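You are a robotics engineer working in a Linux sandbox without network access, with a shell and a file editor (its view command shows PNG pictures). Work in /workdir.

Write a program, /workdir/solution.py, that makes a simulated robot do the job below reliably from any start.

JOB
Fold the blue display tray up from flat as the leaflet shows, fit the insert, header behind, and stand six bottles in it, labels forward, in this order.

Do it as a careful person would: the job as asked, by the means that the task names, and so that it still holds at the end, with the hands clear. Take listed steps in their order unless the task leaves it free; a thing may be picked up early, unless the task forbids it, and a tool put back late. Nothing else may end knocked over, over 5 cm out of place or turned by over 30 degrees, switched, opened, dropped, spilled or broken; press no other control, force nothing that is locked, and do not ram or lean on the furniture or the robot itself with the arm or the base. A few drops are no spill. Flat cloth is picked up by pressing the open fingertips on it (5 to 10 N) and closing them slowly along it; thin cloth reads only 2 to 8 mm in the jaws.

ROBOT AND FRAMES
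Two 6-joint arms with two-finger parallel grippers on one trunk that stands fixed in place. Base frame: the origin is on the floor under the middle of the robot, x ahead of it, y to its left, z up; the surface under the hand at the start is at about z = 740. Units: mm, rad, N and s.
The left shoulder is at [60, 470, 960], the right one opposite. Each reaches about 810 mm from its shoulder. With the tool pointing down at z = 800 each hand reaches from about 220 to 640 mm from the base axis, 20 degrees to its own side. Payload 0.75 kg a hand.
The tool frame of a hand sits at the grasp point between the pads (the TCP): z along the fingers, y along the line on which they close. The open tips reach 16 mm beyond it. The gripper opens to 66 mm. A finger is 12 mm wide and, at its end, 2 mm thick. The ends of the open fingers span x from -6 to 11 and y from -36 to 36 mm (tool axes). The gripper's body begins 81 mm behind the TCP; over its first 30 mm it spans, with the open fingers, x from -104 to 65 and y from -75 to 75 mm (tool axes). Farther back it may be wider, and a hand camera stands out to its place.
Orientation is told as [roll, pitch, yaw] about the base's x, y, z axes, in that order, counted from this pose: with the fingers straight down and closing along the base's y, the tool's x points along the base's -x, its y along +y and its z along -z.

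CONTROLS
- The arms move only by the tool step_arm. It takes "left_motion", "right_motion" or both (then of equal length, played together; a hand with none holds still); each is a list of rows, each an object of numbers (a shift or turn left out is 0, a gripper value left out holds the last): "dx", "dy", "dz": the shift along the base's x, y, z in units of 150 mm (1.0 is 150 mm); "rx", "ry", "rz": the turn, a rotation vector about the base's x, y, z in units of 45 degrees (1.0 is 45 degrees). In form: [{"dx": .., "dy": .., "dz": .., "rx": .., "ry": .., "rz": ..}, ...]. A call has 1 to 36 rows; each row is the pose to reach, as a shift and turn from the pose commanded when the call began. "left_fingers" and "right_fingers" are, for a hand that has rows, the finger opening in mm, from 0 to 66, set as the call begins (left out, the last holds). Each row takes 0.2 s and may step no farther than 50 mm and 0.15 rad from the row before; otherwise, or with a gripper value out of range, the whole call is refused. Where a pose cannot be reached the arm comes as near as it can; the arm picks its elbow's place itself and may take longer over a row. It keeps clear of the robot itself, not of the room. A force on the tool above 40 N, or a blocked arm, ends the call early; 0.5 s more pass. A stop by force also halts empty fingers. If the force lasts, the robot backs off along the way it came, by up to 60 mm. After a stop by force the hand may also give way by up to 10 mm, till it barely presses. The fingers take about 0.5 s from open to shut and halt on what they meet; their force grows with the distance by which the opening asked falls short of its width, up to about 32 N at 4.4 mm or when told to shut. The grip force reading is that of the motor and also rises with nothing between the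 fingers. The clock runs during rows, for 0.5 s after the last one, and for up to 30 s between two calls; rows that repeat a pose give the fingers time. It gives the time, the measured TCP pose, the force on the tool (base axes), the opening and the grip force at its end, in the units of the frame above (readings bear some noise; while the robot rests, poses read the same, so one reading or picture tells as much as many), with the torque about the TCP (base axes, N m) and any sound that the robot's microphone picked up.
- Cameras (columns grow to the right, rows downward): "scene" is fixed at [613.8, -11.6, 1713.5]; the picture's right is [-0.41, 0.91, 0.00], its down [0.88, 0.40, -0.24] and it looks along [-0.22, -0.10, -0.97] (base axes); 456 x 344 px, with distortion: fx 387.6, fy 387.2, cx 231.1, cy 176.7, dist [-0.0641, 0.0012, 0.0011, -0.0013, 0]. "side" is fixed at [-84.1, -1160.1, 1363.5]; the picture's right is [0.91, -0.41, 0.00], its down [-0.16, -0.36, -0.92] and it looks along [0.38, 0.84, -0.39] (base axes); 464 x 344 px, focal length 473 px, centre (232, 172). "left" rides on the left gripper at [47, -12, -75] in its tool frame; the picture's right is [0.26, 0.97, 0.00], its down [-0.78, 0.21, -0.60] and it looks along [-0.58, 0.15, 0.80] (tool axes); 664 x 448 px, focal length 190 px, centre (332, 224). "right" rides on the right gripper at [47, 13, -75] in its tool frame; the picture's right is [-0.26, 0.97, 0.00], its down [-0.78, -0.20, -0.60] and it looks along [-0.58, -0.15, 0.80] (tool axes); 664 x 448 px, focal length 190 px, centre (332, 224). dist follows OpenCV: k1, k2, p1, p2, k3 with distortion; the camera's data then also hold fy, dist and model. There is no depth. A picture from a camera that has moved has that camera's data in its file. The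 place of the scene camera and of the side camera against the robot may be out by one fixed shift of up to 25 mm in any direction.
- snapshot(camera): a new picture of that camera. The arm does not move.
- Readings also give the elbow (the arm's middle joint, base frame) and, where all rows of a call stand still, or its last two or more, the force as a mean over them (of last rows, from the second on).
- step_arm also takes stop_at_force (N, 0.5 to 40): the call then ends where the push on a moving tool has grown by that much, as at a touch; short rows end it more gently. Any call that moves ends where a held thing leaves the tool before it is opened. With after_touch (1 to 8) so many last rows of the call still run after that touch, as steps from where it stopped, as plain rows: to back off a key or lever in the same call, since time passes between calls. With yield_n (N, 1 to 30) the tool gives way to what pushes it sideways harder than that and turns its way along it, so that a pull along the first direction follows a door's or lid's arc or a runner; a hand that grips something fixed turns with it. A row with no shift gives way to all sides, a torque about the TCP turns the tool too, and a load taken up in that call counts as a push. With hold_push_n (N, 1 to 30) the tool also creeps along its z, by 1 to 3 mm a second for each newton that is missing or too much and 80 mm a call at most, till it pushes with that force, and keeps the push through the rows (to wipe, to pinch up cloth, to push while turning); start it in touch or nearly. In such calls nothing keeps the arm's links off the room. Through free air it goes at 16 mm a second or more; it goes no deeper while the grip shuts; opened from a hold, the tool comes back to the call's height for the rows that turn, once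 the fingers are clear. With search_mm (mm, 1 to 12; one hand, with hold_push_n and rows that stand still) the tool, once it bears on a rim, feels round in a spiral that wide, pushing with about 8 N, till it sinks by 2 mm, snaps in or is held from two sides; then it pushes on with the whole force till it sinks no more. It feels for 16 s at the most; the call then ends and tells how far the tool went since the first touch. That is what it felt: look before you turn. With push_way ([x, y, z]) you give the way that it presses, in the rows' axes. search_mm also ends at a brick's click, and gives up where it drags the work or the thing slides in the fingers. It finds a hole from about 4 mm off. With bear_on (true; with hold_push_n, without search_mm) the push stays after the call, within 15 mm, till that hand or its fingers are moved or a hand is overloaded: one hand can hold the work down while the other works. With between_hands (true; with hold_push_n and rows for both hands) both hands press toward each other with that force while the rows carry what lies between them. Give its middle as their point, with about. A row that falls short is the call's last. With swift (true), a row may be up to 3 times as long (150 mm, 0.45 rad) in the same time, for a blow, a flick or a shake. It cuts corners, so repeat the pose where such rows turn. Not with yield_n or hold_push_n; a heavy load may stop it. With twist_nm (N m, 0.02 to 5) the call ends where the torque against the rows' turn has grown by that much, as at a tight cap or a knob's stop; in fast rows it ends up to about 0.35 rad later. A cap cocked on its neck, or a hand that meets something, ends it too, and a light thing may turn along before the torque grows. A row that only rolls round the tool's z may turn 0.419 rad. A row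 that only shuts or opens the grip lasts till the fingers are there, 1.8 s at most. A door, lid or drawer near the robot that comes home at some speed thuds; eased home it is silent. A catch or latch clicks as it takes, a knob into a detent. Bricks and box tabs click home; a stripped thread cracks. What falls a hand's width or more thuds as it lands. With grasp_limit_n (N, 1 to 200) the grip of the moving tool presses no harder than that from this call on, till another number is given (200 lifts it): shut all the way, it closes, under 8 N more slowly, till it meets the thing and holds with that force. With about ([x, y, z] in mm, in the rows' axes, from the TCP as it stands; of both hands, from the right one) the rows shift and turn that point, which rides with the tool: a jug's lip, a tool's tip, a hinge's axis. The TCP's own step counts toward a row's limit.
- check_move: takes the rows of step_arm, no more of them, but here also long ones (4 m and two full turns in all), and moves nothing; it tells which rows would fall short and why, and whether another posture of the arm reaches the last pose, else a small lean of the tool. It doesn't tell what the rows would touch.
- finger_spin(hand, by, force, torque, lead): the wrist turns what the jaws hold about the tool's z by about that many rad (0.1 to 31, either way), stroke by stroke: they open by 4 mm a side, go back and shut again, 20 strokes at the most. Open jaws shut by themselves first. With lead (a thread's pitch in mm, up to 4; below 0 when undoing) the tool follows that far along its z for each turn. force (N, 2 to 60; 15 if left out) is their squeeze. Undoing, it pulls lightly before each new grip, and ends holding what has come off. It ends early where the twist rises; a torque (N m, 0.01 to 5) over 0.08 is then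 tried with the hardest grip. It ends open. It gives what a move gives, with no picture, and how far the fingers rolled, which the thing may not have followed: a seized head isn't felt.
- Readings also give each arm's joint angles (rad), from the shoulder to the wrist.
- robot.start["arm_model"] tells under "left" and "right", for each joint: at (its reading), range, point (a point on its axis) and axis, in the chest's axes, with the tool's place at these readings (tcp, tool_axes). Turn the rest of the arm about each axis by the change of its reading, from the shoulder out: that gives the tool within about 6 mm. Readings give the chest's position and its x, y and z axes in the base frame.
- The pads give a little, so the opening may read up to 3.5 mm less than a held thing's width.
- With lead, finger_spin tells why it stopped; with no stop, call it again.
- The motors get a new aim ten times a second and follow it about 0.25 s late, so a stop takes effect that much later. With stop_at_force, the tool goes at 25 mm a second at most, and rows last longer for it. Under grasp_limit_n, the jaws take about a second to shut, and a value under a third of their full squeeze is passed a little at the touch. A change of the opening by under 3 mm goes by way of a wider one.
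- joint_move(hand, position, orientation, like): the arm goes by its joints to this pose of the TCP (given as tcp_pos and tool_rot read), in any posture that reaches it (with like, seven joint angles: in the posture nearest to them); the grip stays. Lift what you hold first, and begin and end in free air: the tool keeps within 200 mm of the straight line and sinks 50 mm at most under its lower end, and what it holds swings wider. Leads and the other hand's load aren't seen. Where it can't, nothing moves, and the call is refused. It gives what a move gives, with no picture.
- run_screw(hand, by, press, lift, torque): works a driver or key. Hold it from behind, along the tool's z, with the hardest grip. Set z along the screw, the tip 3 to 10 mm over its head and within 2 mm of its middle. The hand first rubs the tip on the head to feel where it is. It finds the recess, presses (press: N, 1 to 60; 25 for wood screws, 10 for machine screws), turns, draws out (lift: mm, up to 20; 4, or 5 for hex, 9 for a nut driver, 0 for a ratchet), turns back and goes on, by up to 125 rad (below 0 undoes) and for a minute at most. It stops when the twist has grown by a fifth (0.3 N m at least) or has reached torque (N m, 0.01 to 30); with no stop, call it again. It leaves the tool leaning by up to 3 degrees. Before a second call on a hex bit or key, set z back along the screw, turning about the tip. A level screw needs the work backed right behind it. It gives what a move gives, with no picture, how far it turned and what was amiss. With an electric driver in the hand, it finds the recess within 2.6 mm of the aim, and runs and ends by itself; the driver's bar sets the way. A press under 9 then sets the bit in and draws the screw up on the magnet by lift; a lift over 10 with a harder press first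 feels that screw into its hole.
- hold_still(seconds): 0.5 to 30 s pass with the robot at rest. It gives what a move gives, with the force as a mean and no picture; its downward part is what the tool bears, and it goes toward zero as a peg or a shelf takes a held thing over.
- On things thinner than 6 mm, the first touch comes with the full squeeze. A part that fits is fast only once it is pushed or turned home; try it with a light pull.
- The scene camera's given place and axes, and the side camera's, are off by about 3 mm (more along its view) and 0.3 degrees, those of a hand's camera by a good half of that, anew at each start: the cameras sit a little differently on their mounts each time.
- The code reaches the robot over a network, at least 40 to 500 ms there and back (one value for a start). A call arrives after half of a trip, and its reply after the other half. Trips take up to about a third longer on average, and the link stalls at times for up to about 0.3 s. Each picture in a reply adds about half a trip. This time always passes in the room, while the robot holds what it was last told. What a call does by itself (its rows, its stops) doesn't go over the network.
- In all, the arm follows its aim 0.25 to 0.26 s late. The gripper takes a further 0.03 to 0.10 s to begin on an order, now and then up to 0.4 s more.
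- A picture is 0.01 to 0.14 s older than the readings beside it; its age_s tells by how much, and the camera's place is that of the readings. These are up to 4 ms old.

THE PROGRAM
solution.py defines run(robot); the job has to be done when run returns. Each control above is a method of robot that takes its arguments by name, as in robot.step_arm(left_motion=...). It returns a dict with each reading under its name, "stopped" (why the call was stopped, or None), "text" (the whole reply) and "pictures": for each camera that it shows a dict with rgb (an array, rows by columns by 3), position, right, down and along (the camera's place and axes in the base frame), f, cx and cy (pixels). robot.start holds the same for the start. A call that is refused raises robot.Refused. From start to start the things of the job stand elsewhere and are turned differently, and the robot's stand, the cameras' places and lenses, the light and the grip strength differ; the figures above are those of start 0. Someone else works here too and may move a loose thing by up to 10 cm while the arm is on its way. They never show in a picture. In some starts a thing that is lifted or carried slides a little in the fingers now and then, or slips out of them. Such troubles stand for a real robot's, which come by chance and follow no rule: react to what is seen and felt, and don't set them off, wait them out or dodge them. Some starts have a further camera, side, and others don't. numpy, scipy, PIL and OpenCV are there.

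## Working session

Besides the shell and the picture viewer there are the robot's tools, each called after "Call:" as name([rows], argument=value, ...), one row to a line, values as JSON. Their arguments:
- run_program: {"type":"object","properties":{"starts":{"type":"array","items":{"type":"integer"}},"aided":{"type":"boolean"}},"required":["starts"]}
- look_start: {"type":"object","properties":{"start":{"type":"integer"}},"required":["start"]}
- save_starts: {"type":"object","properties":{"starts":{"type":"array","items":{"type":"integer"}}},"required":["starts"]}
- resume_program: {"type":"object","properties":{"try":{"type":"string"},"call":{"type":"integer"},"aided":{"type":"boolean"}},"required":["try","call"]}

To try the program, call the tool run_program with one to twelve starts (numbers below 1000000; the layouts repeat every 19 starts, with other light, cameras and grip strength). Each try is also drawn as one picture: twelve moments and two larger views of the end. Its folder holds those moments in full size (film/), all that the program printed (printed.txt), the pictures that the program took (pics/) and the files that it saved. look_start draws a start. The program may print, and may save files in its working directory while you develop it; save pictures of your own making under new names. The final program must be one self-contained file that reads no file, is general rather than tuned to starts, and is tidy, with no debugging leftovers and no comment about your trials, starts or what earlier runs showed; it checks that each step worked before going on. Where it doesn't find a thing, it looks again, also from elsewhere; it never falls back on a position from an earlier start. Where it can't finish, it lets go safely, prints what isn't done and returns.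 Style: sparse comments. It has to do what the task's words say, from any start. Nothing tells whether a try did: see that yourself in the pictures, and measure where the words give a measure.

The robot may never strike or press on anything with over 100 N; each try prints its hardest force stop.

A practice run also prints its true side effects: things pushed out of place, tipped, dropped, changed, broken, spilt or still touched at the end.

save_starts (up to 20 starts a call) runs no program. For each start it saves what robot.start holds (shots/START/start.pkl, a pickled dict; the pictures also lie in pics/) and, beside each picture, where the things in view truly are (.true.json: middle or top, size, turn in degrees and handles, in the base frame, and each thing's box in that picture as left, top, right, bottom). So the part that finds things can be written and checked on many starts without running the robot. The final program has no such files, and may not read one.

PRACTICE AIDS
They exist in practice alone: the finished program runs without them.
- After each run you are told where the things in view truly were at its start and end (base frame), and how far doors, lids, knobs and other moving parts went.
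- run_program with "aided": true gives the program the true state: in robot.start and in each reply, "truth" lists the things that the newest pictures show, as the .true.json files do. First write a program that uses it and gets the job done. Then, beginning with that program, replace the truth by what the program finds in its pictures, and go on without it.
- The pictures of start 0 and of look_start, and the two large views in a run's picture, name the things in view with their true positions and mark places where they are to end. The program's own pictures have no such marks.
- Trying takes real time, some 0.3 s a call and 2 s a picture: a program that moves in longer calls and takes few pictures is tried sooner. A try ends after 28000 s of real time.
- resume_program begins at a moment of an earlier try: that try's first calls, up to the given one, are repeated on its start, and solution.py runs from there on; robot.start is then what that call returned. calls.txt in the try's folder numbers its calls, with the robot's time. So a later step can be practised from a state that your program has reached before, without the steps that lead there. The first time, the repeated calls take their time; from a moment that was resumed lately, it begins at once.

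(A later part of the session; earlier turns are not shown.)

```bash
cd /workdir && cat src/f_fold.py
```

```text
# ---------------------------------------------------------------- folding

PLACE, SQUARE = ["x", "y", "yaw"], -np.pi / 2
WALL_STATIONS = {1: (380.0, -85.0), -1: (420.0, -95.0)}
BEND_STATION, EAR_STATION, LAST_STATION = (380.0, -80.0), (380.0, -30.0), (350.0, 35.0)
TOE, OVERBEND = vec(9.2, 0, 16.15), rad(56)
FLAT, SPRUNG, SHUT = (0, 0, 0), (50, 55, 60), (90, 90, 90)


def end_creases(e, angles):
    return {f"{ENDS[e]} {name}": rad(a) for name, a in zip(("outer", "top", "inner"), angles)}


class Across:
    """A hand set with its fingers closing across a crease; u runs outward from the crease."""

    def __init__(self, hand, origin, out, R):
        self.hand, self.origin, self.out, self.R = hand, origin, out, R
        self.axis = np.cross(out, UP)
        self.inward, self.low = -np.sign(R[:, 1] @ out), np.sign(1e-6 - R[2, 0])

    def corner(self, finger, width):
        """The lowest corner of the inner (1) or outer (-1) finger's pad."""
        return vec(4 + 5.1 * self.low, finger * self.inward * width / 2, 16.15)

    def pose(self, finger, u, z, roll, width):
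        R = expm(self.axis * roll) @ self.R
        return self.origin + self.out * u + UP * z - R @ self.corner(finger, width), R

    def tip(self, finger):
        d = self.hand.point(self.corner(finger, self.hand.width)) - self.origin
        return vec(d @ self.out, d[2])


def spot_tray(view, tray):
    """The tray as far as it is folded, moved to where the view shows blue card, and the misfit."""
    match = Match([view], blue_card, tray_faces)
    X = grid((180, 760), (-560, 420), 6, TABLE)
    share = cv2.GaussianBlur(view.at(match.shown[0][0], X), (0, 0), 9)
    x, y, _ = X[np.unravel_index(share.argmax(), share.shape)]
    tries = [dict(tray, x=x + d * np.cos(yaw), y=y + d * np.sin(yaw), yaw=yaw) for yaw in np.arange(-3.0, 0, 0.2) for d in (-60, 0, 60)]
    tries = [match.refine(s, PLACE, (0.25, 0.5), 8) for s in sorted(tries, key=lambda s: match.cost(s, 0.25))[:3]]
    tray = match.refine(min(tries, key=match.misfit), PLACE, (1,))
    return dict(tray, yaw=tray["yaw"] % np.pi - np.pi), match.misfit(tray)


class Folder:
    def __init__(self, rig):
        self.rig, self.tray = rig, flat_tray(0.0, 0.0, 0.0)
        self.held, self.closing, self.locked = None, None, []

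    def find(self, hand=None):
        """Finds the tray anew from high up."""
        tray, _ = spot_tray(self.rig.scene(), self.tray)
        for x, y in ((tray["x"], tray["y"]), (420, -130), (420, 30), (420, -290)):
            looker = hand or self.rig.hands[int(y < 0)]
            tray, misfit = spot_tray(self.rig.gaze(looker, vec(x, y, TABLE), 340), self.tray)
            log("find", tell(tray), "%.4f" % misfit)
            if misfit < 0.12:
                self.tray = tray
                return
        raise Failed("the tray was not found")

    def overlook(self, hand, x=130, y=0, z=140):
        place = frame(self.tray)
        head = place.yaw + np.pi * (hand.sign > 0)
        pose = place.at(x * hand.sign, y, z), tool(head, 0.2, head)
        if hand.room(pose) < 0.03:
            return self.rig.gaze(hand, place.origin, 250)
        self.rig.travel(hand, *pose, 120, fingers=66, grasp_limit_n=200, rest=2)
        return hand.look()

    def fit(self, view, ranges):
        """Fits the tray's place and these creases, each searched over a range of degrees; tells whether that worked."""
        match, fits = Match([view], blue_card, tray_faces), []
        ends = [end_creases(self.closing, angles) for angles in (SHUT, SPRUNG, FLAT)] if self.closing else [{}]
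        for (dx, dy, spin), end in itertools.product(((0, 0, 0), (0, 40, 0), (0, -40, 0), (40, 0, 0.2), (-40, 0, -0.2)), ends):
            s = dict(self.tray, x=self.tray["x"] + dx, y=self.tray["y"] + dy, yaw=self.tray["yaw"] + spin, **end)
            free = PLACE + [name for name in end if end[name] < 1.5]
            s = match.refine(s, PLACE, (0.125, 0.25), 8)
            free += [name for name in ranges if name not in free]
            for _ in range(2):
                for name, (low, high) in ranges.items():
                    s = match.scan(s, name, rad(np.arange(low, high + 1, 2.5)))
                s = match.refine(s, free, (0.25, 0.5) if end else (0.5,))
            s = match.refine(s, free, (1,))
            fits.append((match.misfit(s), s))
            if fits[-1][0] < 0.006:
                break
        misfit, s = min(fits, key=lambda fit: fit[0])
        log("see", tell(s), "%.4f" % misfit)
        if misfit < 0.015:
            self.tray = s
        return misfit < 0.015

    def see(self, hand, ranges, **spot):
        if self.fit(self.overlook(hand, **spot), ranges):
            return
        if self.held is None:
            self.find()
        loose = {name: (0, 120) for name in CREASES if not name.startswith(tuple(self.locked))}
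        view = self.overlook(hand, **spot)
        if not (self.fit(view, ranges) or self.fit(view, loose)):
            raise Failed("the tray does not look as expected")

    def touch_down(self, hand, points, force, twist=0.0, lean=0.2):
        """Presses the closed fingertips on the first point; gives poses for all points, leaning as the reach needs."""
        def reaching(p):
            out, leans = hand.bearing(p), sorted(np.arange(0.2, 0.81, 0.1), key=lambda other: abs(other - lean))
            poses = [(p - R @ TOE, R) for R in (tool(out + twist, other, out) for other in leans)]
            return max(poses, key=lambda pose: min(hand.room(pose, above(pose, 70)), 0.08))

        poses = [reaching(p) for p in points]
        self.rig.travel(hand, *above(poses[0], 70), 130, fingers=0, grasp_limit_n=200)
        self.rig.move(hand, above(poses[0], 8), learn=True)
        self.rig.move(hand, poses[0], rest=0)
        hand.bear((0, 0, -force), TOE)
        self.rig.move(hand, poses[0], rest=0)
        return poses

    def pin(self, hand, x, force):
        """Holds the tray's floor down, with the hand's bulk turned away from the other hand."""
        self.rig.aside(self.rig.hands[hand.sign < 0])
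        self.touch_down(hand, [frame(self.tray).at(x * hand.sign, 0, CARD)], force, -1.5 * hand.sign, 0.49)

    def lift_off(self, hand):
        hand.bear()
        self.rig.move(hand, above(hand.aim(), 70), above(hand.aim(), 125))
        self.rig.aside(hand)

    def slide(self, hand, poses, force):
        """Slides the pressing fingertips along the poses, against friction, and makes up for their lag."""
        for p, R in poses:
            hand.bear(force * (0.6 * unit((p + R @ TOE - hand.point(TOE)) * (1, 1, 0)) - UP))
            self.rig.move(hand, (p, R), step=10, rest=0)
        self.rig.move(hand, (p + (p - hand.pose()[0]) * (1, 1, 0), R), step=10)
        log("slid", hand.pose()[0] - p, hand.force)
        hand.bear()
        self.rig.move(hand, (vec(*hand.pose()[0][:2], p[2]), R), rest=0)

    def drag(self, station):
        """Slides the tray over the table with the fingertips on its floor."""
        start = frame(self.tray).origin
        hand = self.rig.hands[int(start[1] < 0)]
        points = [vec(*p[:2], TABLE + CARD) for p in (start, station)]
        self.slide(hand, self.touch_down(hand, points, 12)[1:], 12)
        self.rig.move(hand, above(hand.aim(), 70))
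        self.tray.update(zip("xy", station))

    def turn(self):
        """Turns the tray square: one hand pins its floor, the other draws the far end flap round by its edge."""
        rig, place = self.rig, frame(self.tray)
        spin = SQUARE - place.yaw
        hand, pin = rig.hands if spin > 0 else rig.hands[::-1]
        pivot, start = place.at(25 * pin.sign, 0, 0), place.at(170 * hand.sign, 66, 0)
        points = [pivot + rz(a) @ (start - pivot) for a in np.linspace(0, spin + 0.045 * np.sign(spin), 2 + int(abs(spin) / 0.25))]
        self.pin(pin, 25, 8)
        self.slide(hand, self.touch_down(hand, points, 6)[1:], 6)
        self.lift_off(hand)
        self.lift_off(pin)
        self.tray.update(zip("xy", pivot + rz(spin) @ (place.origin - pivot)), yaw=SQUARE)

    def settled(self, station, slack):
        """Whether the tray lies square at a station; if not, it is moved nearer to that."""
        away, askew = apart(frame(self.tray).origin, vec(*station, 0)), 200 * abs(self.tray["yaw"] - SQUARE)
        if askew > slack and away < 45:
            self.turn()
        elif max(away, askew) > slack:
            self.drag(station)
        return max(away, askew) <= slack

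    def ease(self, hand, up):
        """Takes the push off, then opens and rises."""
        hand.bear()
        p, R = hand.aim()
        self.rig.move(hand, (p + UP * 3, R), rest=0)
        self.rig.move(hand, (p + UP * 5, R), (p + (UP - 0.4 * R[:, 2]) * up, R), fingers=66, grasp_limit_n=200)

    def pinch_up(self, s, flat):
        """Starts a wall's fold: one finger stands behind the crease, the other pinches the edge and rolls up.

        A quite flat wall is first raised a little by the other hand, so that its edge meets the pad."""
        rig, behind = self.rig, 15
        span = behind + WALL_HEIGHT
        lifter, helper = self.at_wall(rig.right, s, 72, 0.25), self.at_wall(rig.left, s, 76, 0.35)

        def at(a, roll, width, z=1.8):
            return a.pose(1, -behind, z + 2.4 * max(np.sin(roll), 0), roll, width)

        def land(a, roll, force, finger):
            p, R = at(a, roll, 66)
            rig.travel(a.hand, p - R[:, 2] * 70, R, 60, fingers=66, grasp_limit_n=200)
            rig.move(a.hand, at(a, roll, 66, 15), learn=True)
            rig.place(a.hand, *at(a, roll, 66, 5))
            rig.move(a.hand, at(a, roll, 66), rest=0)
            a.hand.bear((0, 0, -force), a.corner(finger, 66))
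            rig.move(a.hand, at(a, roll, 66), rest=0)

        def catch(a):
            land(a, -0.036, 5, -1)
            rig.move(a.hand, at(a, -0.036, span), fingers=span - 7, grasp_limit_n=9, rest=4)
            width = max(a.hand.width, span - 3)
            a.hand.bear((0, 0, -15), a.corner(1, width))
            rig.move(a.hand, at(a, -0.026, width), fingers=span - 10)
            rig.move(a.hand, at(a, 0.04, width), turn=0.04, rest=0)
            log("caught", a.tip(-1), a.hand.width)

        hand = lifter.hand
        land(lifter, 0, 19, 1)
        if flat:
            catch(helper)
        rig.move(hand, at(lifter, 0, span), fingers=span - 10, grasp_limit_n=10, rest=4)
        log("pinched", lifter.tip(-1), hand.width)
        if flat:
            self.ease(helper.hand, 40)
        width = hand.width

        def rolled(r):
            return at(lifter, r, width - span + behind * np.cos(r) + np.sqrt(WALL_HEIGHT ** 2 - (behind * np.sin(r)) ** 2))

        top = max((0.62, 0.55, 0.48, 0.41), key=lambda r: min(hand.room(rolled(r)), 0))
        rig.move(hand, *map(rolled, np.linspace(0.1, top, 6)), fingers=width - 16, rest=5)
        log("rolled", top, lifter.tip(-1), hand.width)
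        rig.move(hand, *map(rolled, np.linspace(top, 0.3, 4)[1:]), fingers=min(hand.width + 2, 66), rest=0)
        self.ease(hand, 50)
        if flat:
            rig.move(rig.left, (frame(self.tray).at(-210, 0, 140), rig.left.aim()[1]))

    def at_wall(self, hand, s, x, pitch):
        place = frame(self.tray)
        return Across(hand, place.at(x * hand.sign, WALL * s, 0), place.R[:, 1] * s,
                      expm(place.R[:, 1] * pitch * hand.sign) @ tool(place.yaw + np.pi))

    def wall_grip(self, s, roll):
        """The pose in which the right hand holds a wall that leans inward by roll."""
        return self.at_wall(self.rig.right, s, 75, 0.2).pose(0, -34 * np.sin(roll), 0.8 + 34 * np.cos(roll), roll, 0)

    def push_wall(self, s):
        """Pins the floor, pushes the wall up with one finger under its edge, and grips it."""
        rig, hand, angle = self.rig, self.rig.right, self.tray[SIDES[s]]
        a = self.at_wall(hand, s, 75, 0.2)

        def under(angle, roll, out=0):
            u, z = WALL_HEIGHT * np.cos(angle), 0.8 + WALL_HEIGHT * np.sin(angle)
            below = min(13, z - 2)
            return a.pose(-1, u + below * np.tan(roll) + out, z - below, roll, 26)

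        roll = max((-0.45, -0.35, -0.25), key=lambda r: min(hand.room(above(under(angle, r, 11), 45)), 0.03))
        self.pin(rig.left, 35, 12)
        rig.travel(hand, *above(under(angle, roll, 11), 45), 45, fingers=26, grasp_limit_n=200)
        rig.move(hand, above(under(angle, roll, 11), 6), learn=True)
        rig.place(hand, *under(angle, roll, 11))
        rig.move(hand, *[under(t, roll, -2) for t in np.linspace(angle, np.pi / 2 + roll, 7)], step=6)
        log("pushed", roll, a.tip(-1), brief(rig.robot.last)[-50:])
        rig.move(hand, self.wall_grip(s, roll), fingers=0, grasp_limit_n=20, rest=5)
        self.lift_off(rig.left)

    def take_wall(self, s):
        rig, hand = self.rig, self.rig.right
        p, R = self.wall_grip(s, max(self.tray[SIDES[s]] - np.pi / 2, -0.45))
        rig.travel(hand, p - R[:, 2] * 45, R, 60, fingers=40, grasp_limit_n=200)
        rig.move(hand, (p, R))
        rig.move(hand, (p, R), fingers=0, grasp_limit_n=25, rest=4)

    def bend_wall(self, s):
        """Bends the gripped wall well past upright, since it springs back, and slides the tray on."""
        rig, hand = self.rig, self.rig.right
        rig.move(hand, self.wall_grip(s, 0), turn=0.09, grasp_limit_n=200, fingers=0, rest=0)
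        self.move_to(BEND_STATION)
        rig.move(hand, self.wall_grip(s, 0), step=12, turn=0.05, rest=0)
        rig.move(hand, *[self.wall_grip(s, r) for r in np.linspace(0, OVERBEND, 6)[1:]], turn=0.09)
        rig.robot.hold_still(seconds=10)
        log("bent", hand.width, brief(rig.robot.last)[-50:])
        rig.move(hand, *[self.wall_grip(s, r) for r in np.linspace(OVERBEND, 0, 4)[1:]])
        self.tray[SIDES[s]] = rad(85)
        self.move_to(WALL_STATIONS[-1])
        rig.move(hand, self.wall_grip(s, 0), step=12, turn=0.05)
        rig.move(hand, self.wall_grip(s, 0), fingers=40, rest=0)
        rig.move(hand, above(self.wall_grip(s, 0), 50))

    def move_to(self, station):
        self.tray.update(x=station[0], y=station[1], yaw=SQUARE)

    def raise_wall(self, s):
        name = SIDES[s]
        for _ in range(14):
            self.see(self.rig.right, {name: (0, 110)}, y=-30 * s)
            angle = np.degrees(self.tray[name])
            if 78 < angle < 94:
                return
            if not self.settled(WALL_STATIONS[s], 30):
                continue
            if angle < 8:
                self.pinch_up(s, angle < 5)
            else:
                (self.push_wall if angle < 50 else self.take_wall)(s)
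                self.bend_wall(s)
        raise Failed(f"the {name} wall does not stand")

    def holding(self, hand, up=0.0):
        """The pose in which a hand holds the front wall."""
        place, head = frame(self.held), np.pi * (hand.sign > 0)
        lean = place.R @ rx(np.pi / 2 - self.held["front"])
        R = lean @ tool(head, 0.6, head)
        return place.at(42 * hand.sign, -WALL, 0.8) + lean[:, 2] * (26 + up) - R @ TIP, R

    def hold(self, hand, station):
        """Takes the tray by its front wall and slides it to a station."""
        rig = self.rig
        self.see(hand, {name: (70, 100) for name in SIDES.values()})
        if not self.settled(station, 120):
            raise Failed("the tray had moved")
        self.held = dict(self.tray)
        rig.travel(hand, *self.holding(hand, 55), 70, fingers=30, grasp_limit_n=200)
        rig.move(hand, self.holding(hand), learn=True)
        rig.move(hand, self.holding(hand), fingers=0, grasp_limit_n=20, rest=4)
        rig.move(hand, self.holding(hand), fingers=0, grasp_limit_n=200, rest=0)
        log("hold", hand.width)
        self.draw_to(hand, station)

    def draw_to(self, hand, station):
        for state in (self.held, self.tray):
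            state.update(x=station[0], y=station[1], yaw=SQUARE, front=rad(88))
        hand.bear()
        self.rig.move(hand, self.holding(hand), step=12, turn=0.05)
        self.press(hand, 5)

    def press(self, hand, force):
        hand.bear((0, 0, -force), TIP)
        self.rig.move(hand, self.holding(hand), rest=0)

    def let_go(self, hand):
        hand.bear()
        self.rig.move(hand, self.holding(hand, 1), rest=0)
        self.rig.move(hand, self.holding(hand, 1), fingers=24, grasp_limit_n=200, rest=0)
        self.rig.move(hand, self.holding(hand, 60), above(self.holding(hand, 60), 50))
        self.held = None

    def bend_ear(self, hand, s):
        """Pinches the ear from above and turns it about its crease."""
        rig, place, e = self.rig, frame(self.tray), hand.sign
        name = f"{ENDS[e]} {SIDES[s]} ear"
        lean = place.R @ rx(s * (min(self.tray[SIDES[s]], rad(87)) - np.pi / 2))

        def at(angle, up=0):
            spin = -e * s * angle
            R = lean @ tool(spin + np.pi * (e * s > 0))
            return place.at(EAR * e, WALL * s, 0.8) + lean @ (rz(spin) @ vec(36 * e, 0, 0) + UP * (24 + up)) - R @ TIP, R

        start, goal = self.tray[name], np.pi / 2 + OVERBEND
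        rig.travel(hand, *at(start, 50), 70, fingers=30, grasp_limit_n=200)
        rig.move(hand, at(start), learn=True)
        rig.move(hand, at(start), fingers=0, grasp_limit_n=20, rest=4)
        rig.move(hand, *map(at, np.linspace(start, goal, 12)[1:]))
        rig.robot.hold_still(seconds=8)
        log("ear", hand.width, np.degrees(logm(hand.pose()[1] @ hand.aim()[1].T)), hand.point() - hand.aim()[0] - hand.aim()[1] @ TIP)
        rig.move(hand, *map(at, np.linspace(goal, rad(85), 6)[1:]))
        rig.move(hand, at(rad(85)), at(rad(85), 50), fingers=24, grasp_limit_n=200)
        self.tray[name] = rad(85)

    def fold_ears(self, hand):
        names = {s: f"{ENDS[hand.sign]} {SIDES[s]} ear" for s in SIDES}
        for _ in range(4):
            self.see(hand, {"back": (70, 100), **dict.fromkeys(names.values(), (0, 120))}, x=110)
            if self.tray[f"{ENDS[hand.sign]} outer"] > 0.5:
                self.tray.update(dict.fromkeys(names.values(), rad(85)))
            open_ears = [s for s in SIDES if self.tray[names[s]] < rad(66)]
            if not open_ears:
                return
            for s in open_ears:
                self.bend_ear(hand, s)
        raise Failed("an ear does not stay folded")

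    def at_end(self, hand):
        place = frame(self.tray)
        out = place.R[:, 0] * hand.sign
        return Across(hand, place.at(0, -4, 0), out, expm(out * 0.1 * hand.sign) @ tool(place.yaw + np.pi / 2))

    def brush(self, hand, *poses, **options):
        """A move in which the card may spring out of the fingers."""
        for _ in range(3):
            with contextlib.suppress(Slipped):
                return self.rig.move(hand, *poses, **options)
            if self.held:
                self.press(self.rig.hands[hand.sign < 0], 9)
            poses = poses[-1:]

    def close_end(self, hand, holder):
        """Sweeps the end flap up and over the ears with one finger, while the other finger backs it."""
        rig, a, self.closing = self.rig, self.at_end(hand), hand.sign

        def inner(u, z, width):
            return a.pose(1, u, z, -0.75, width)

        rig.travel(hand, *inner(205, 60, 0), 70, fingers=0, grasp_limit_n=200)
        rig.move(hand, inner(205, 12, 0), learn=True)
        rig.place(hand, *inner(203, 4, 0))
        holder.bear()
        p, R = self.holding(holder, 10)
        rig.move(holder, (p, expm(a.axis * 0.05) @ R))
        rig.move(hand, inner(180, 4, 0), step=10, rest=0)
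        rig.move(hand, inner(176, 14, 0), rest=0)
        self.press(holder, 9)
        rig.move(hand, inner(168, 32, 0), inner(154, 50, 0), step=10, rest=0)
        self.brush(hand, inner(132, 66, 50), fingers=50)
        self.brush(hand, inner(110, 75, 50), inner(88, 77, 50), step=10)
        self.brush(hand, inner(70, 72, 50), a.pose(-1, 94, 28, -0.75, 50), step=10)
        for z, width, lean in ((27, 42, 0.5), (24, 36, 0.2)):
            self.brush(hand, a.pose(-1, 92.5, z, -lean, width), fingers=width, turn=0.07)
        self.squeeze_end(a)

    def squeeze_end(self, a):
        """Shuts the fingers on the end wall, which brings the tabs over their slots, and strokes it down."""
        hand = a.hand

        def at(z, width):
            return a.pose(-1, 92, z, 0, width)

        self.brush(hand, at(18, 26), fingers=26, turn=0.07)
        self.brush(hand, at(7, 20), fingers=20)
        self.brush(hand, at(7, 7), fingers=0, grasp_limit_n=200, rest=4)
        log("squeezed", a.tip(-1), hand.width)
        self.brush(hand, at(7, 7), fingers=0, grasp_limit_n=8, rest=4)
        for force in (9, 16):
            hand.bear((0, 0, -force), TIP)
            self.brush(hand, at(5, 7), rest=2)
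            log("stroked", a.tip(-1), hand.force, brief(self.rig.robot.last)[:60])
        hand.bear()
        self.brush(hand, at(5, 7), fingers=14, grasp_limit_n=200)
        self.brush(hand, at(6, 7), at(62, 7), fingers=24)
        self.tray.update(end_creases(hand.sign, SHUT))

    def is_shut(self, hand):
        return all(self.tray[name] > angle for name, angle in end_creases(hand.sign, (80, 70, 70)).items())

    def press_top(self, hand):
        """Presses on the end wall's top, one fingertip over each tab."""
        rig, place = self.rig, frame(self.tray)
        R = tool(place.yaw + np.pi * (hand.sign > 0))
        pose = place.at(88 * hand.sign, 0, 48.9) - R @ TIP, R
        rig.move(hand, above(pose, 25), above(pose, 8), fingers=60, learn=True)
        rig.place(hand, *above(pose, 4))
        for force in (6, 10, 14):
            hand.bear((0, 0, -force), TIP)
            rig.move(hand, pose, rest=2)
        log("top", "%.1f" % hand.lag(), hand.force, brief(rig.robot.last)[:60])
        hand.bear()
        rig.move(hand, above(pose, 8), above(pose, 60))

    def lock_end(self, hand):
        """Works the end wall home till both its tabs have clicked."""
        rig = self.rig
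        for again in range(6):
            self.see(hand, {})
            if not self.is_shut(hand):
                raise Failed(f"the {ENDS[hand.sign]} end sprang open")
            if rig.clicks >= 2 * len(self.locked) + 2:
                self.locked.append(ENDS[hand.sign])
                self.closing = None
                return
            if again % 2:
                a = self.at_end(hand)
                rig.travel(hand, *a.pose(-1, 97, 62, 0, 40), 60, fingers=40, grasp_limit_n=200)
                rig.move(hand, a.pose(-1, 96, 28, 0, 40))
                self.squeeze_end(a)
            else:
                self.press_top(hand)
        raise Failed(f"the {ENDS[hand.sign]} tabs did not click")
```

```bash
cd /workdir && cat src/g_bottles.py src/h_insert.py
```

```text
# ---------------------------------------------------------------- handling bottles

ROW = [vec(x, y, TABLE + TALL / 2) for y, first in ((325, 315), (380, 345)) for x in range(first, 620, 60)]
PARKED = 298
CAP_GRIP = vec(4, 0, 7.5)
SPINE = np.outer([-30, 0, 30], UP)


def apart(a, b):
    return np.linalg.norm((a - b)[:2])


def off_line(p, a, b):
    p, a, b = p[:2], a[:2], b[:2]
    return np.linalg.norm(p - a - (b - a) * np.clip((p - a) @ (b - a) / ((b - a) @ (b - a) + 1e-9), 0, 1))


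def hand_gap(pose, width, points):
    """How far the hand stays from these points."""
    P, w = (points - pose[0]) @ pose[1], width / 2
    P[:, 1] = abs(P[:, 1])
    boxes = np.array([((-8, w, -10), (14, w + 10, 16)), ((-27, w, -77), (28, w + 24, -20)), ((-24, 0, -100), (24, 77, -77)),
                      ((25, 0, -93), (66, 26, -72)), ((-120, 0, -142), (-40, 26, -97)), ((-42, 0, -260), (42, 42, -100))])
    return np.linalg.norm(np.maximum(boxes[:, None, 0] - P, P - boxes[:, None, 1]).clip(0), axis=-1).min(initial=99)


class Grip:
    """How a bottle sits in the hand: the tool's lean when it is upright, and its middle in the tool's frame."""

    def __init__(self, lean, offset=None):
        self.lean = lean
        self.offset = CAP_GRIP - tool(0, lean)[2] * 41 if offset is None else offset
        self.foot = self.offset - tool(0, lean)[2] * TALL / 2

    def pose(self, p, yaw, tilted=np.eye(3)):
        R = tilted @ tool(yaw, self.lean)
        return p - R @ self.offset, R


class Bottles:
    def __init__(self, rig):
        self.rig, self.hand = rig, rig.left
        self.loose, self.fallen, self.grip = [], [], None
        self.empty, self.insert = [0, 3, 1, 4, 2, 5], None

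    def confirmed(self, view, near=None, reach=130):
        limits = {} if near is None else dict(xs=(near[0] - reach, near[0] + reach), ys=(near[1] - reach, near[1] + reach))
        fits = [fit_bottle(view, bottle) for _, bottle in spot_bottles(view, **limits)[:9]]
        return [middle(bottle) for bottle, misfit in fits if misfit < (0.14 if near is None else 0.17)]

    def in_tray(self, p):
        return self.insert is not None and np.all(abs((p - self.insert[0]) @ self.insert[1])[:2] < (95, 62))

    def filled(self):
        return [self.insert[0] + self.insert[1] @ vec(*HOLES[k, :2], TALL / 2) for k in range(6) if k not in self.empty]

    def gap(self, pose, width, *left_out):
        """The room between the hand and the things around it."""
        points = [p + SPINE for p in self.loose + self.filled() if not any(p is other for other in left_out)]
        points += [middle(bottle) + SPINE @ axes(bottle).T for bottle in self.fallen]
        if self.insert:
            rim = [(x, y, 32) for x in range(-78, 79, 26) for y in (-46, 46)] + [(x, y, 32) for x in (-78, 78) for y in (-16, 16)]
            header = [(x, HEADER_Y, z) for x in range(-60, 61, 30) for z in (70, 110)]
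            points.append(np.array(rim + header) @ self.insert[1].T + self.insert[0])
        return hand_gap(pose, width, np.reshape(np.vstack(points) if points else [], (-1, 3))) - RADIUS

    def lying(self, view, **limits):
        """The fallen bottle that the view shows best, if any."""
        view = copy.copy(view)
        upright = draw(view, [(P, 1) for p in self.loose + self.filled() for P, _ in bottle_faces(standing(*p[:2]), view.p)], 1)
        view.free = view.free * (cv2.dilate(upright, disc(3)) < 0.1)
        fits = [fit_bottle(view, bottle, ("x", "y", "yaw")) for _, bottle in spot_bottles(view, lying=True, **limits)[:5]]
        fits = [(bottle_score(view, middle(bottle), axes(bottle)[:, 2]) - 3 * misfit, bottle) for bottle, misfit in fits if misfit < 0.17]
        log("lying", [(middle(b), round(np.degrees(b["yaw"])), round(float(m), 2)) for m, b in fits])
        return max(fits, key=lambda fit: fit[0], default=(0, None))[1]

    def search(self):
        """Looks from place after place till every bottle that is not in the tray has been found."""
        self.rig.home(self.hand)
        spots = [middle(bottle)[:2] for _, bottle in spot_bottles(self.rig.scene())[:6] if not self.in_tray(middle(bottle))]
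        places = [np.median(spots or [(450, 200)], 0), (330, 200), (540, 200), (340, 350), (560, 350), (330, 0), (560, 30), (450, 480)]
        self.loose, self.fallen, been = [], [], []
        while places and len(self.loose) + len(self.fallen) < len(self.empty):
            been.append(vec(*places.pop(0), TABLE + 40))
            view = self.rig.gaze(self.hand, been[-1], 310, 0.0)
            for p in self.confirmed(view):
                if all(apart(p, other) > 28 for other in self.loose) and not self.in_tray(p):
                    self.loose.append(p)
            bottle = len(self.loose) < len(self.empty) and self.lying(view)
            if bottle:
                p = middle(bottle)
                if all(apart(p, other) > 50 for other in been):
                    places.insert(0, p[:2])
                elif apart(p, been[-1]) <= 50 and all(apart(p, middle(other)) > 28 for other in self.fallen):
                    self.fallen.append(bottle)
            log("survey", len(self.loose), len(self.fallen))

    def survey(self):
        """Finds the loose bottles and stands fallen ones up."""
        for _ in range(4):
            if len(self.loose) >= len(self.empty):
                return
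            self.search()
            if self.fallen:
                self.stand_up(self.fallen.pop(0))
        raise Failed(f"only {len(self.loose)} of {len(self.empty)} bottles were found")

    def vantage(self, k, grip, yaw):
        return grip.pose(self.loose[k] + rz(yaw) @ vec(-22, 0, 32), yaw)

    def hover(self, k, grip, yaw):
        """Looks at a bottle from just over its cap, renews its place and gives the way its label faces."""
        self.rig.travel(self.hand, *self.vantage(k, grip, yaw), 106, fingers=66, grasp_limit_n=200, rest=2)
        view = self.hand.look()
        found = [p for p in self.confirmed(view, self.loose[k], 30) if apart(p, self.loose[k]) < 22]
        if not found:
            raise Failed("a bottle is not where it was")
        log("hover", found[0] - self.loose[k])
        self.loose[k] = found[0]
        return label_heading(view, standing(*found[0][:2]))

    def grasp(self, grip, pose):
        rig, hand = self.rig, self.hand
        rig.move(hand, above(pose, 28), above(pose, 22), fingers=46)
        rig.move(hand, above(pose, 10), learn=True)
        rig.place(hand, *pose)
        rig.move(hand, pose, fingers=0, rest=3)
        log("picked", hand.width, hand.grip)
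        if not 23 < hand.width < 30:
            raise Failed("the grip missed a bottle's cap")
        self.grip = grip

    def pick(self, k, grip, yaw):
        self.grasp(grip, grip.pose(self.loose[k], yaw))
        self.loose.pop(k)

    def check_grip(self):
        """Finds in a picture how the bottle sits in the hand."""
        view, (p, R) = self.hand.look(), self.hand.pose()
        axis = R @ tool(0, self.grip.lean)[2]
        yaw = tool_yaw(R)
        start = dict(zip("xyz", p + R @ self.grip.offset), yaw=yaw, tilt=np.arctan2(axis @ rz(yaw)[:, 0], axis[2]))
        bottle, misfit = fit_bottle(view, start, ("x", "y", "z"))
        tilted, less = fit_bottle(view, start, ("x", "y", "z", "tilt"))
        log("tilt", "%.3f %.3f %.3f" % (misfit, less, tilted["tilt"] - start["tilt"]))
        if less < 0.7 * misfit and abs(tilted["tilt"] - start["tilt"]) > 0.04:
            bottle, misfit = tilted, less
        grip = Grip(self.grip.lean + bottle["tilt"] - start["tilt"], (middle(bottle) - p) @ R)
        log("grip", "%.3f %.3f" % (misfit, grip.lean - self.grip.lean), grip.offset - self.grip.offset, grip.foot - self.grip.foot)
        if misfit > 0.5 or self.hand.width < 20:
            raise Failed("the bottle is not in the hand")
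        self.grip = grip
        return view, bottle

    def carry(self, goal, yaws, height):
        """Takes the bottle, with its foot at that height, to over the goal; gives the yaw chosen."""
        hand, grip = self.hand, self.grip
        p, R = hand.aim()
        level = TABLE + TALL / 2 + height
        first = grip.pose(vec(*(p + R @ grip.offset)[:2], level), tool_yaw(R))
        ways = [(hand.glide(first, grip.pose(vec(*goal[:2], level), yaw), grip.offset), yaw) for yaw in yaws]
        (_, poses), yaw = max(ways, key=lambda way: min(way[0][0], 0.2))
        self.rig.move(hand, *poses, step=24, learn=True)
        return yaw

    def bring(self, goal, yaws):
        """Carries the bottle low over the table where a way is free, else over the others."""
        here, step = self.hand.point(self.grip.offset), vec(0, -60, 0)
        ways = [here, goal], [here, goal + step, goal], [here, here + step, goal + step, goal]
        low = [way for way in ways if abs(self.grip.lean) < 0.6 and not any(map(self.blocked, way, way[1:]))]
        return [self.carry(p, yaws, 13 if low else 110) for p in (low or ways)[0][1:]][-1]

    def blocked(self, a, b):
        return (any(off_line(p, a, b) < 47 for p in self.loose) or any(off_line(middle(p), a, b) < 75 for p in self.fallen)
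                or any(map(self.in_tray, np.linspace(a, b, 12) - (0, 25, 0))))

    def release(self, pose):
        self.rig.move(self.hand, pose, fingers=38, rest=2)
        self.grip = None
        self.rig.move(self.hand, above(pose, 36), rest=2)

    def set_down(self, near=None):
        """Stands the bottle in the hand on a free place of the row."""
        hand, grip, options = self.hand, self.grip, []
        near = hand.point(grip.offset) if near is None else near
        for slot in ROW:
            if all(apart(slot, p) > 56 for p in self.loose) and all(apart(slot, middle(b)) > 80 for b in self.fallen):
                poses = {yaw: grip.pose(slot, yaw) for yaw in (tool_yaw(hand.aim()[1]), -1.2, -0.6, 0.0, -1.8, 1.2, 1.8, 2.4)}
                yaws = [yaw for yaw, pose in poses.items() if hand.room(pose, above(pose, 110)) > 0.03 and self.gap(pose, 38) > 6]
                options += [(apart(slot, near) + 1000 * (slot[1] > ROW[0][1]), slot, yaws)] * bool(yaws)
        if not options:
            raise Failed("there is no free place for a bottle")
        _, slot, yaws = min(options, key=lambda option: option[0])
        yaw = self.bring(slot, yaws)
        self.check_grip()
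        pose = self.grip.pose(slot, yaw)
        self.rig.move(hand, above(pose, 6), learn=True)
        self.rig.move(hand, above(pose, -4), step=5)
        log("down", hand.lag())
        self.release(above(pose, hand.lag() - 4.5))
        self.loose.append(slot)
        self.hover(-1, Grip(0.2), hand.bearing(slot))

    def easy_grip(self, k):
        """The most upright grip that the arm can take and that keeps the hand off the neighbours."""
        hand, p, options = self.hand, self.loose[k], []
        for lean, turn in itertools.product(np.arange(0.15, 1.06, 0.1), (0, -0.4, 0.4, -0.8, 0.8, -1.3, 1.3)):
            grip, yaw = Grip(lean), hand.bearing(p) + turn
            pose = grip.pose(p, yaw)
            score = 5 * min(hand.room(pose, above(pose, 45)), 0.1) + min(self.gap(pose, 46, p), 10) / 15 - 0.5 * lean - 0.02 * abs(turn)
            options.append((score, grip, yaw))
        return max(options, key=lambda option: option[0])[1:]

    def park(self, k, near=None):
        grip, yaw = self.easy_grip(k)
        self.hover(k, grip, yaw)
        self.pick(k, grip, yaw)
        self.set_down(near)

    def clear_away(self):
        """Moves the bottles out of the room that the folding needs."""
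        self.survey()
        while any(p[1] < PARKED for p in self.loose):
            self.park(max((k for k, p in enumerate(self.loose) if p[1] < PARKED), key=lambda k: self.loose[k][1]))

    def stand_up(self, bottle):
        """Takes a fallen bottle by its cap, turns it upright in the air and parks it."""
        rig, hand = self.rig, self.hand

        def look_again(view):
            x, y, _ = middle(bottle)
            found = self.lying(view, xs=(x - 45, x + 45), ys=(y - 45, y + 45))
            if not found:
                raise Failed("a fallen bottle is not where it was")
            return found

        bottle, options = look_again(rig.gaze(hand, middle(bottle), 230, clear=110)), []
        for lean, flip in itertools.product(np.arange(0.7, 1.6, 0.1), (0, np.pi)):
            grip = Grip(-lean if flip else lean)
            pose = p, R = grip.pose(middle(bottle), flip, axes(bottle))
            if (p[2] + HULL[2:] @ R[2]).min() > TABLE + 15 and (lean < 1.15 or not flip):
                gap = min(self.gap(above(pose, up), 46) for up in (0, 40))
                options.append((10 * min(hand.room(pose, above(pose, 130)), 0.05) + min(gap, 8) / 20 - 0.2 * lean, grip, flip))
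        _, grip, flip = max(options, key=lambda option: option[0])
        log("stand up", middle(bottle), grip.lean, _)
        rig.travel(hand, *above(grip.pose(middle(bottle), flip, axes(bottle)), 110), 110, fingers=46)
        rig.move(hand, above(grip.pose(middle(bottle), flip, axes(bottle)), 40), learn=True, rest=2)
        bottle = look_again(hand.look())
        pose = grip.pose(middle(bottle), flip, axes(bottle))
        self.grasp(grip, pose)
        upright = [grip.pose(vec(430, 250, TABLE + TALL / 2 + 115), yaw) for yaw in np.arange(-3.0, 3.1, 0.3)]
        rig.move(hand, above(pose, 30), step=10, rest=0)
        rig.travel(hand, *max(upright, key=lambda pose: hand.room(pose)), 110, [grip.foot + circle(RADIUS, 6)])
        self.check_grip()
        self.set_down()

    def pick_by_label(self, k):
        """Picks a bottle up with its label toward the hand's camera, if it can; gives how far it is turned from that."""
        hand, grip = self.hand, Grip(0.2)

        def room(yaw):
            return min(hand.room(grip.pose(self.loose[k], yaw), self.vantage(k, grip, yaw)), 0.06)

        yaws = hand.bearing(self.loose[k]) + vec(0, 1.25, 2.5, -1.25, -2.5, -1.9, -0.6, 0.6, 1.9)
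        label = next(filter(None, (self.hover(k, grip, yaw) for yaw in yaws if room(yaw) > 0.02)), None)
        if label is None:
            return None
        yaw = min(label + np.pi + vec(0, 0.1, -0.1, 0.2, -0.2, 0.3, -0.3), key=lambda yaw: abs(yaw - label - np.pi) - 20 * room(yaw))
        if room(yaw) < 0.02:
            return None
        label = self.hover(k, grip, yaw) or label
        self.pick(k, grip, yaw)
        return wrap(yaw - label - np.pi)

    def door(self, y):
        """A place just left of the tray."""
        return self.insert[0] + self.insert[1] @ vec(-150, y, 0)

    def stand_in(self):
        """Stands the nearest bottle in the next hole, its label away from the header."""
        rig, hand, hole = self.rig, self.hand, HOLES[self.empty[0]]
        for _ in range(4):
            k = min(range(len(self.loose)), key=lambda k: apart(self.loose[k], self.insert[0]))
            off = self.pick_by_label(k)
            if off is not None:
                break
            self.park(k, ROW[0])
        else:
            raise Failed("a bottle's label was not found")

        def seat(back=0, shift=0):
            p, R = self.insert
            return p + R @ vec(hole[0] - back, hole[1] + shift, TALL / 2), heading(R) + np.pi / 2 + off

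        p, yaw = seat(40)
        self.bring(self.door(hole[1]), [yaw])
        self.carry(p, [yaw], 60)
        for shift in (0, 2.5, -2.5):
            view, bottle = self.check_grip()
            seen, rims = fit_insert(view, self.insert, (6, 6, 0.01, 1e-4, 1e-4, 0.02), holes=self.empty)
            label = label_heading(view, bottle)
            log("hole", self.empty[0], seen[0] - self.insert[0], "%.1f" % rims, label and "%.0f" % np.degrees(wrap(label - heading(seen[1]) + np.pi / 2)))
            if rims < 0.55:
                raise Failed("the insert is not where it was")
            self.insert = seen
            if label is not None:
                off = wrap(tool_yaw(hand.pose()[1]) - label - np.pi)
            pose = self.grip.pose(*seat(0, shift))
            rig.move(hand, above(pose, 58), above(pose, DECK + 12), learn=True)
            rig.place(hand, *above(pose, DECK + 4), self.grip.foot)
            rig.move(hand, above(pose, DECK - 12), step=6)
            log("entered", "%.1f" % hand.lag(), (hand.point(self.grip.foot) - seat()[0])[:2])
            if hand.lag() < 7:
                rig.move(hand, above(pose, -3), step=8)
                log("seated", "%.1f" % hand.lag())
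                self.release(above(pose, hand.lag() - 3.5))
                if not self.stands(hand.look(), seat()[0]):
                    raise Failed("a bottle does not stand in its hole")
                self.empty.pop(0)
                return
            rig.move(hand, above(pose, 58), above(self.grip.pose(*seat(40)), 58), learn=True)
        raise Failed("a bottle does not go into its hole")

    def stands(self, view, p):
        bottle, misfit = fit_bottle(view, standing(*p[:2], CARD))
        log("stands", middle(bottle) - p, "%.2f" % misfit)
        return misfit < 0.45 and apart(middle(bottle), p) < 7

    def put_back(self):
        """Stands a bottle that is still in the hand on the table."""
        hand = self.hand
        if self.grip and hand.width > 20:
            if self.insert and apart(hand.point(self.grip.offset), self.insert[0]) < 140:
                self.carry(self.door(-10), [tool_yaw(hand.aim()[1])], 60)
            self.set_down()


# ---------------------------------------------------------------- handling the insert

def level(x, y, yaw, floor=0.0):
    return vec(x, y, TABLE + floor), rz(yaw)


class Insert:
    def __init__(self, rig):
        self.rig, self.hand = rig, rig.right
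        self.pose, self.grip = None, None

    def find(self, near, hand=None, floor=0.0, holes=range(6)):
        """Looks for the insert about a point, from one side after another."""
        hand = hand or self.hand
        for dx, dy, turn in ((0, 0, 0), (0, 0, 1.4), (0, 90, -0.8), (0, -90, 0.8), (-90, 0, 0), (90, 0, 0)):
            target = vec(near[0] + dx, near[1] + dy, TABLE + DECK)
            view = self.rig.gaze(hand, target, 300, hand.bearing(target) + turn, clear=150)
            score, pose = spot_insert(view, (target[0] - 170, target[0] + 170), (target[1] - 170, target[1] + 170), floor)
            pose, rims = fit_insert(view, pose, holes=holes)
            log("insert", "%.1f %.1f %.1f" % (score, rims, np.degrees(heading(pose[1]))), pose[0])
            if rims > 0.66 * len(holes) and header_shown(view, pose):
                self.pose = pose
                return pose
            if rims > 0.3 * len(holes):
                near = pose[0]
        raise Failed("the insert was not found")

    def holding(self, pose, grip=None):
        offset, R = grip or self.grip
        return pose[0] + pose[1] @ offset, pose[1] @ R

    def best_grip(self, goal):
        """The grip on the header that suits both the insert's place and the goal, with the room that it leaves."""
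        options = []
        for flip in (0, np.pi):
            for along in (0, 22, -22, 44, -44):
                for lean in (0, 0.15, -0.15, 0.3, -0.3, 0.5, -0.5):
                    R = tool(flip, lean, 0)
                    grip = vec(along, HEADER_Y, HEADER_TOP - 27) - R @ TIP, R
                    room = self.hand.room(*[above(self.holding(pose, grip), up) for pose in (self.pose, goal) for up in (0, 70)])
                    options.append((min(room, 0.12) - 0.0006 * abs(along) - 0.05 * abs(lean), room, grip))
        return max(options, key=lambda option: option[0])[1:]

    def pick(self, grip):
        rig, hand = self.rig, self.hand
        for _ in range(3):
            rig.travel(hand, *above(self.holding(self.pose, grip), 50), 140, fingers=50, grasp_limit_n=200, rest=2)
            seen, rims = fit_insert(hand.look(), self.pose)
            log("over insert", seen[0] - self.pose[0], rims)
            if rims < 2:
                raise Failed("the insert is not where it was")
            moved, self.pose = apart(seen[0], self.pose[0]), seen
            if moved < 8:
                break
        pose = self.holding(self.pose, grip)
        rig.move(hand, above(pose, 35), above(pose, 12), learn=True)
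        rig.place(hand, *pose)
        rig.move(hand, pose, fingers=0, grasp_limit_n=15, rest=5)
        rig.move(hand, pose, fingers=0, grasp_limit_n=200)
        log("header", hand.width)
        self.grip = grip

    def check_grip(self):
        """Finds in a picture how the insert hangs in the hand."""
        view, (p, R) = self.hand.look(), self.hand.pose()
        spin = R @ self.grip[1].T
        (q, Q), rims = fit_insert(view, (p - spin @ self.grip[0], spin), (8, 4, 6, 0.03, 0.15, 0.03), (12, 7, 4, 2.5, 2))
        log("insert grip", rims, (p - q) @ Q - self.grip[0], np.degrees(logm(Q.T @ spin)))
        if rims < 2:
            raise Failed("the insert is not in the hand")
        self.grip = (p - q) @ Q, Q.T @ R

    def carry(self, goal, height):
        hand, (p, R) = self.hand, self.hand.aim()
        pivot = -self.grip[0] @ self.grip[1]
        first = self.holding(level(*(p + R @ pivot)[:2], heading(R @ self.grip[1].T), height))
        self.rig.move(hand, *hand.glide(first, self.holding(level(*goal[0][:2], heading(goal[1]), height)), pivot)[1], step=24, learn=True)

    def release(self, goal):
        pose = self.holding(goal)
        self.rig.move(self.hand, above(pose, -4), step=8)
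        log("insert down", self.hand.lag())
        pose = above(pose, self.hand.lag() - 4.5)
        self.rig.move(self.hand, pose, fingers=24, rest=2)
        self.grip, self.pose = None, goal
        self.rig.move(self.hand, above(pose, 50))

    def set_aside(self):
        """Puts the insert well to the right, turned as it will go into the tray as far as the arm allows."""
        goals = [level(400, -510, -np.pi / 2 + turn) for turn in (0, 0.8, -0.8, 1.6, -1.6)]
        goal = next((goal for goal in goals if self.best_grip(goal)[0] > 0.03), goals[0])
        self.pick(self.best_grip(goal)[1])
        self.carry(goal, 14)
        self.check_grip()
        self.release(goal)

    def fit(self, goal):
        """Lowers the insert into the tray."""
        rig, hand = self.rig, self.hand
        if self.best_grip(goal)[0] < 0.03:
            self.set_aside()
        self.pick(self.best_grip(goal)[1])
        self.carry(level(*(goal[0] + goal[1][:, 0] * 215)[:2], heading(goal[1])), 14)
        self.carry(goal, 60)
        self.check_grip()
        centre = -self.grip[0] @ self.grip[1]
        for dx, dy in ((0, 0), (0, 2.5), (0, -2.5), (2.5, 0), (-2.5, 0)):
            pose = self.holding((goal[0] + goal[1] @ vec(dx, dy, 0), goal[1]))
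            rig.move(hand, above(pose, 70), above(pose, 61), learn=True)
            rig.place(hand, *above(pose, 53), centre)
            rig.move(hand, above(pose, 36), step=6)
            log("insert entered", hand.lag(), hand.point(centre) - goal[0])
            if hand.lag() < 4:
                return self.release(goal)
            rig.move(hand, above(pose, 60))
        raise Failed("the insert does not go into the tray")

    def put_back(self):
        """Stands the insert, if it is still in the hand, where it was taken from."""
        if self.grip:
            self.check_grip()
            self.carry(self.pose, 60)
            self.release(self.pose)
```

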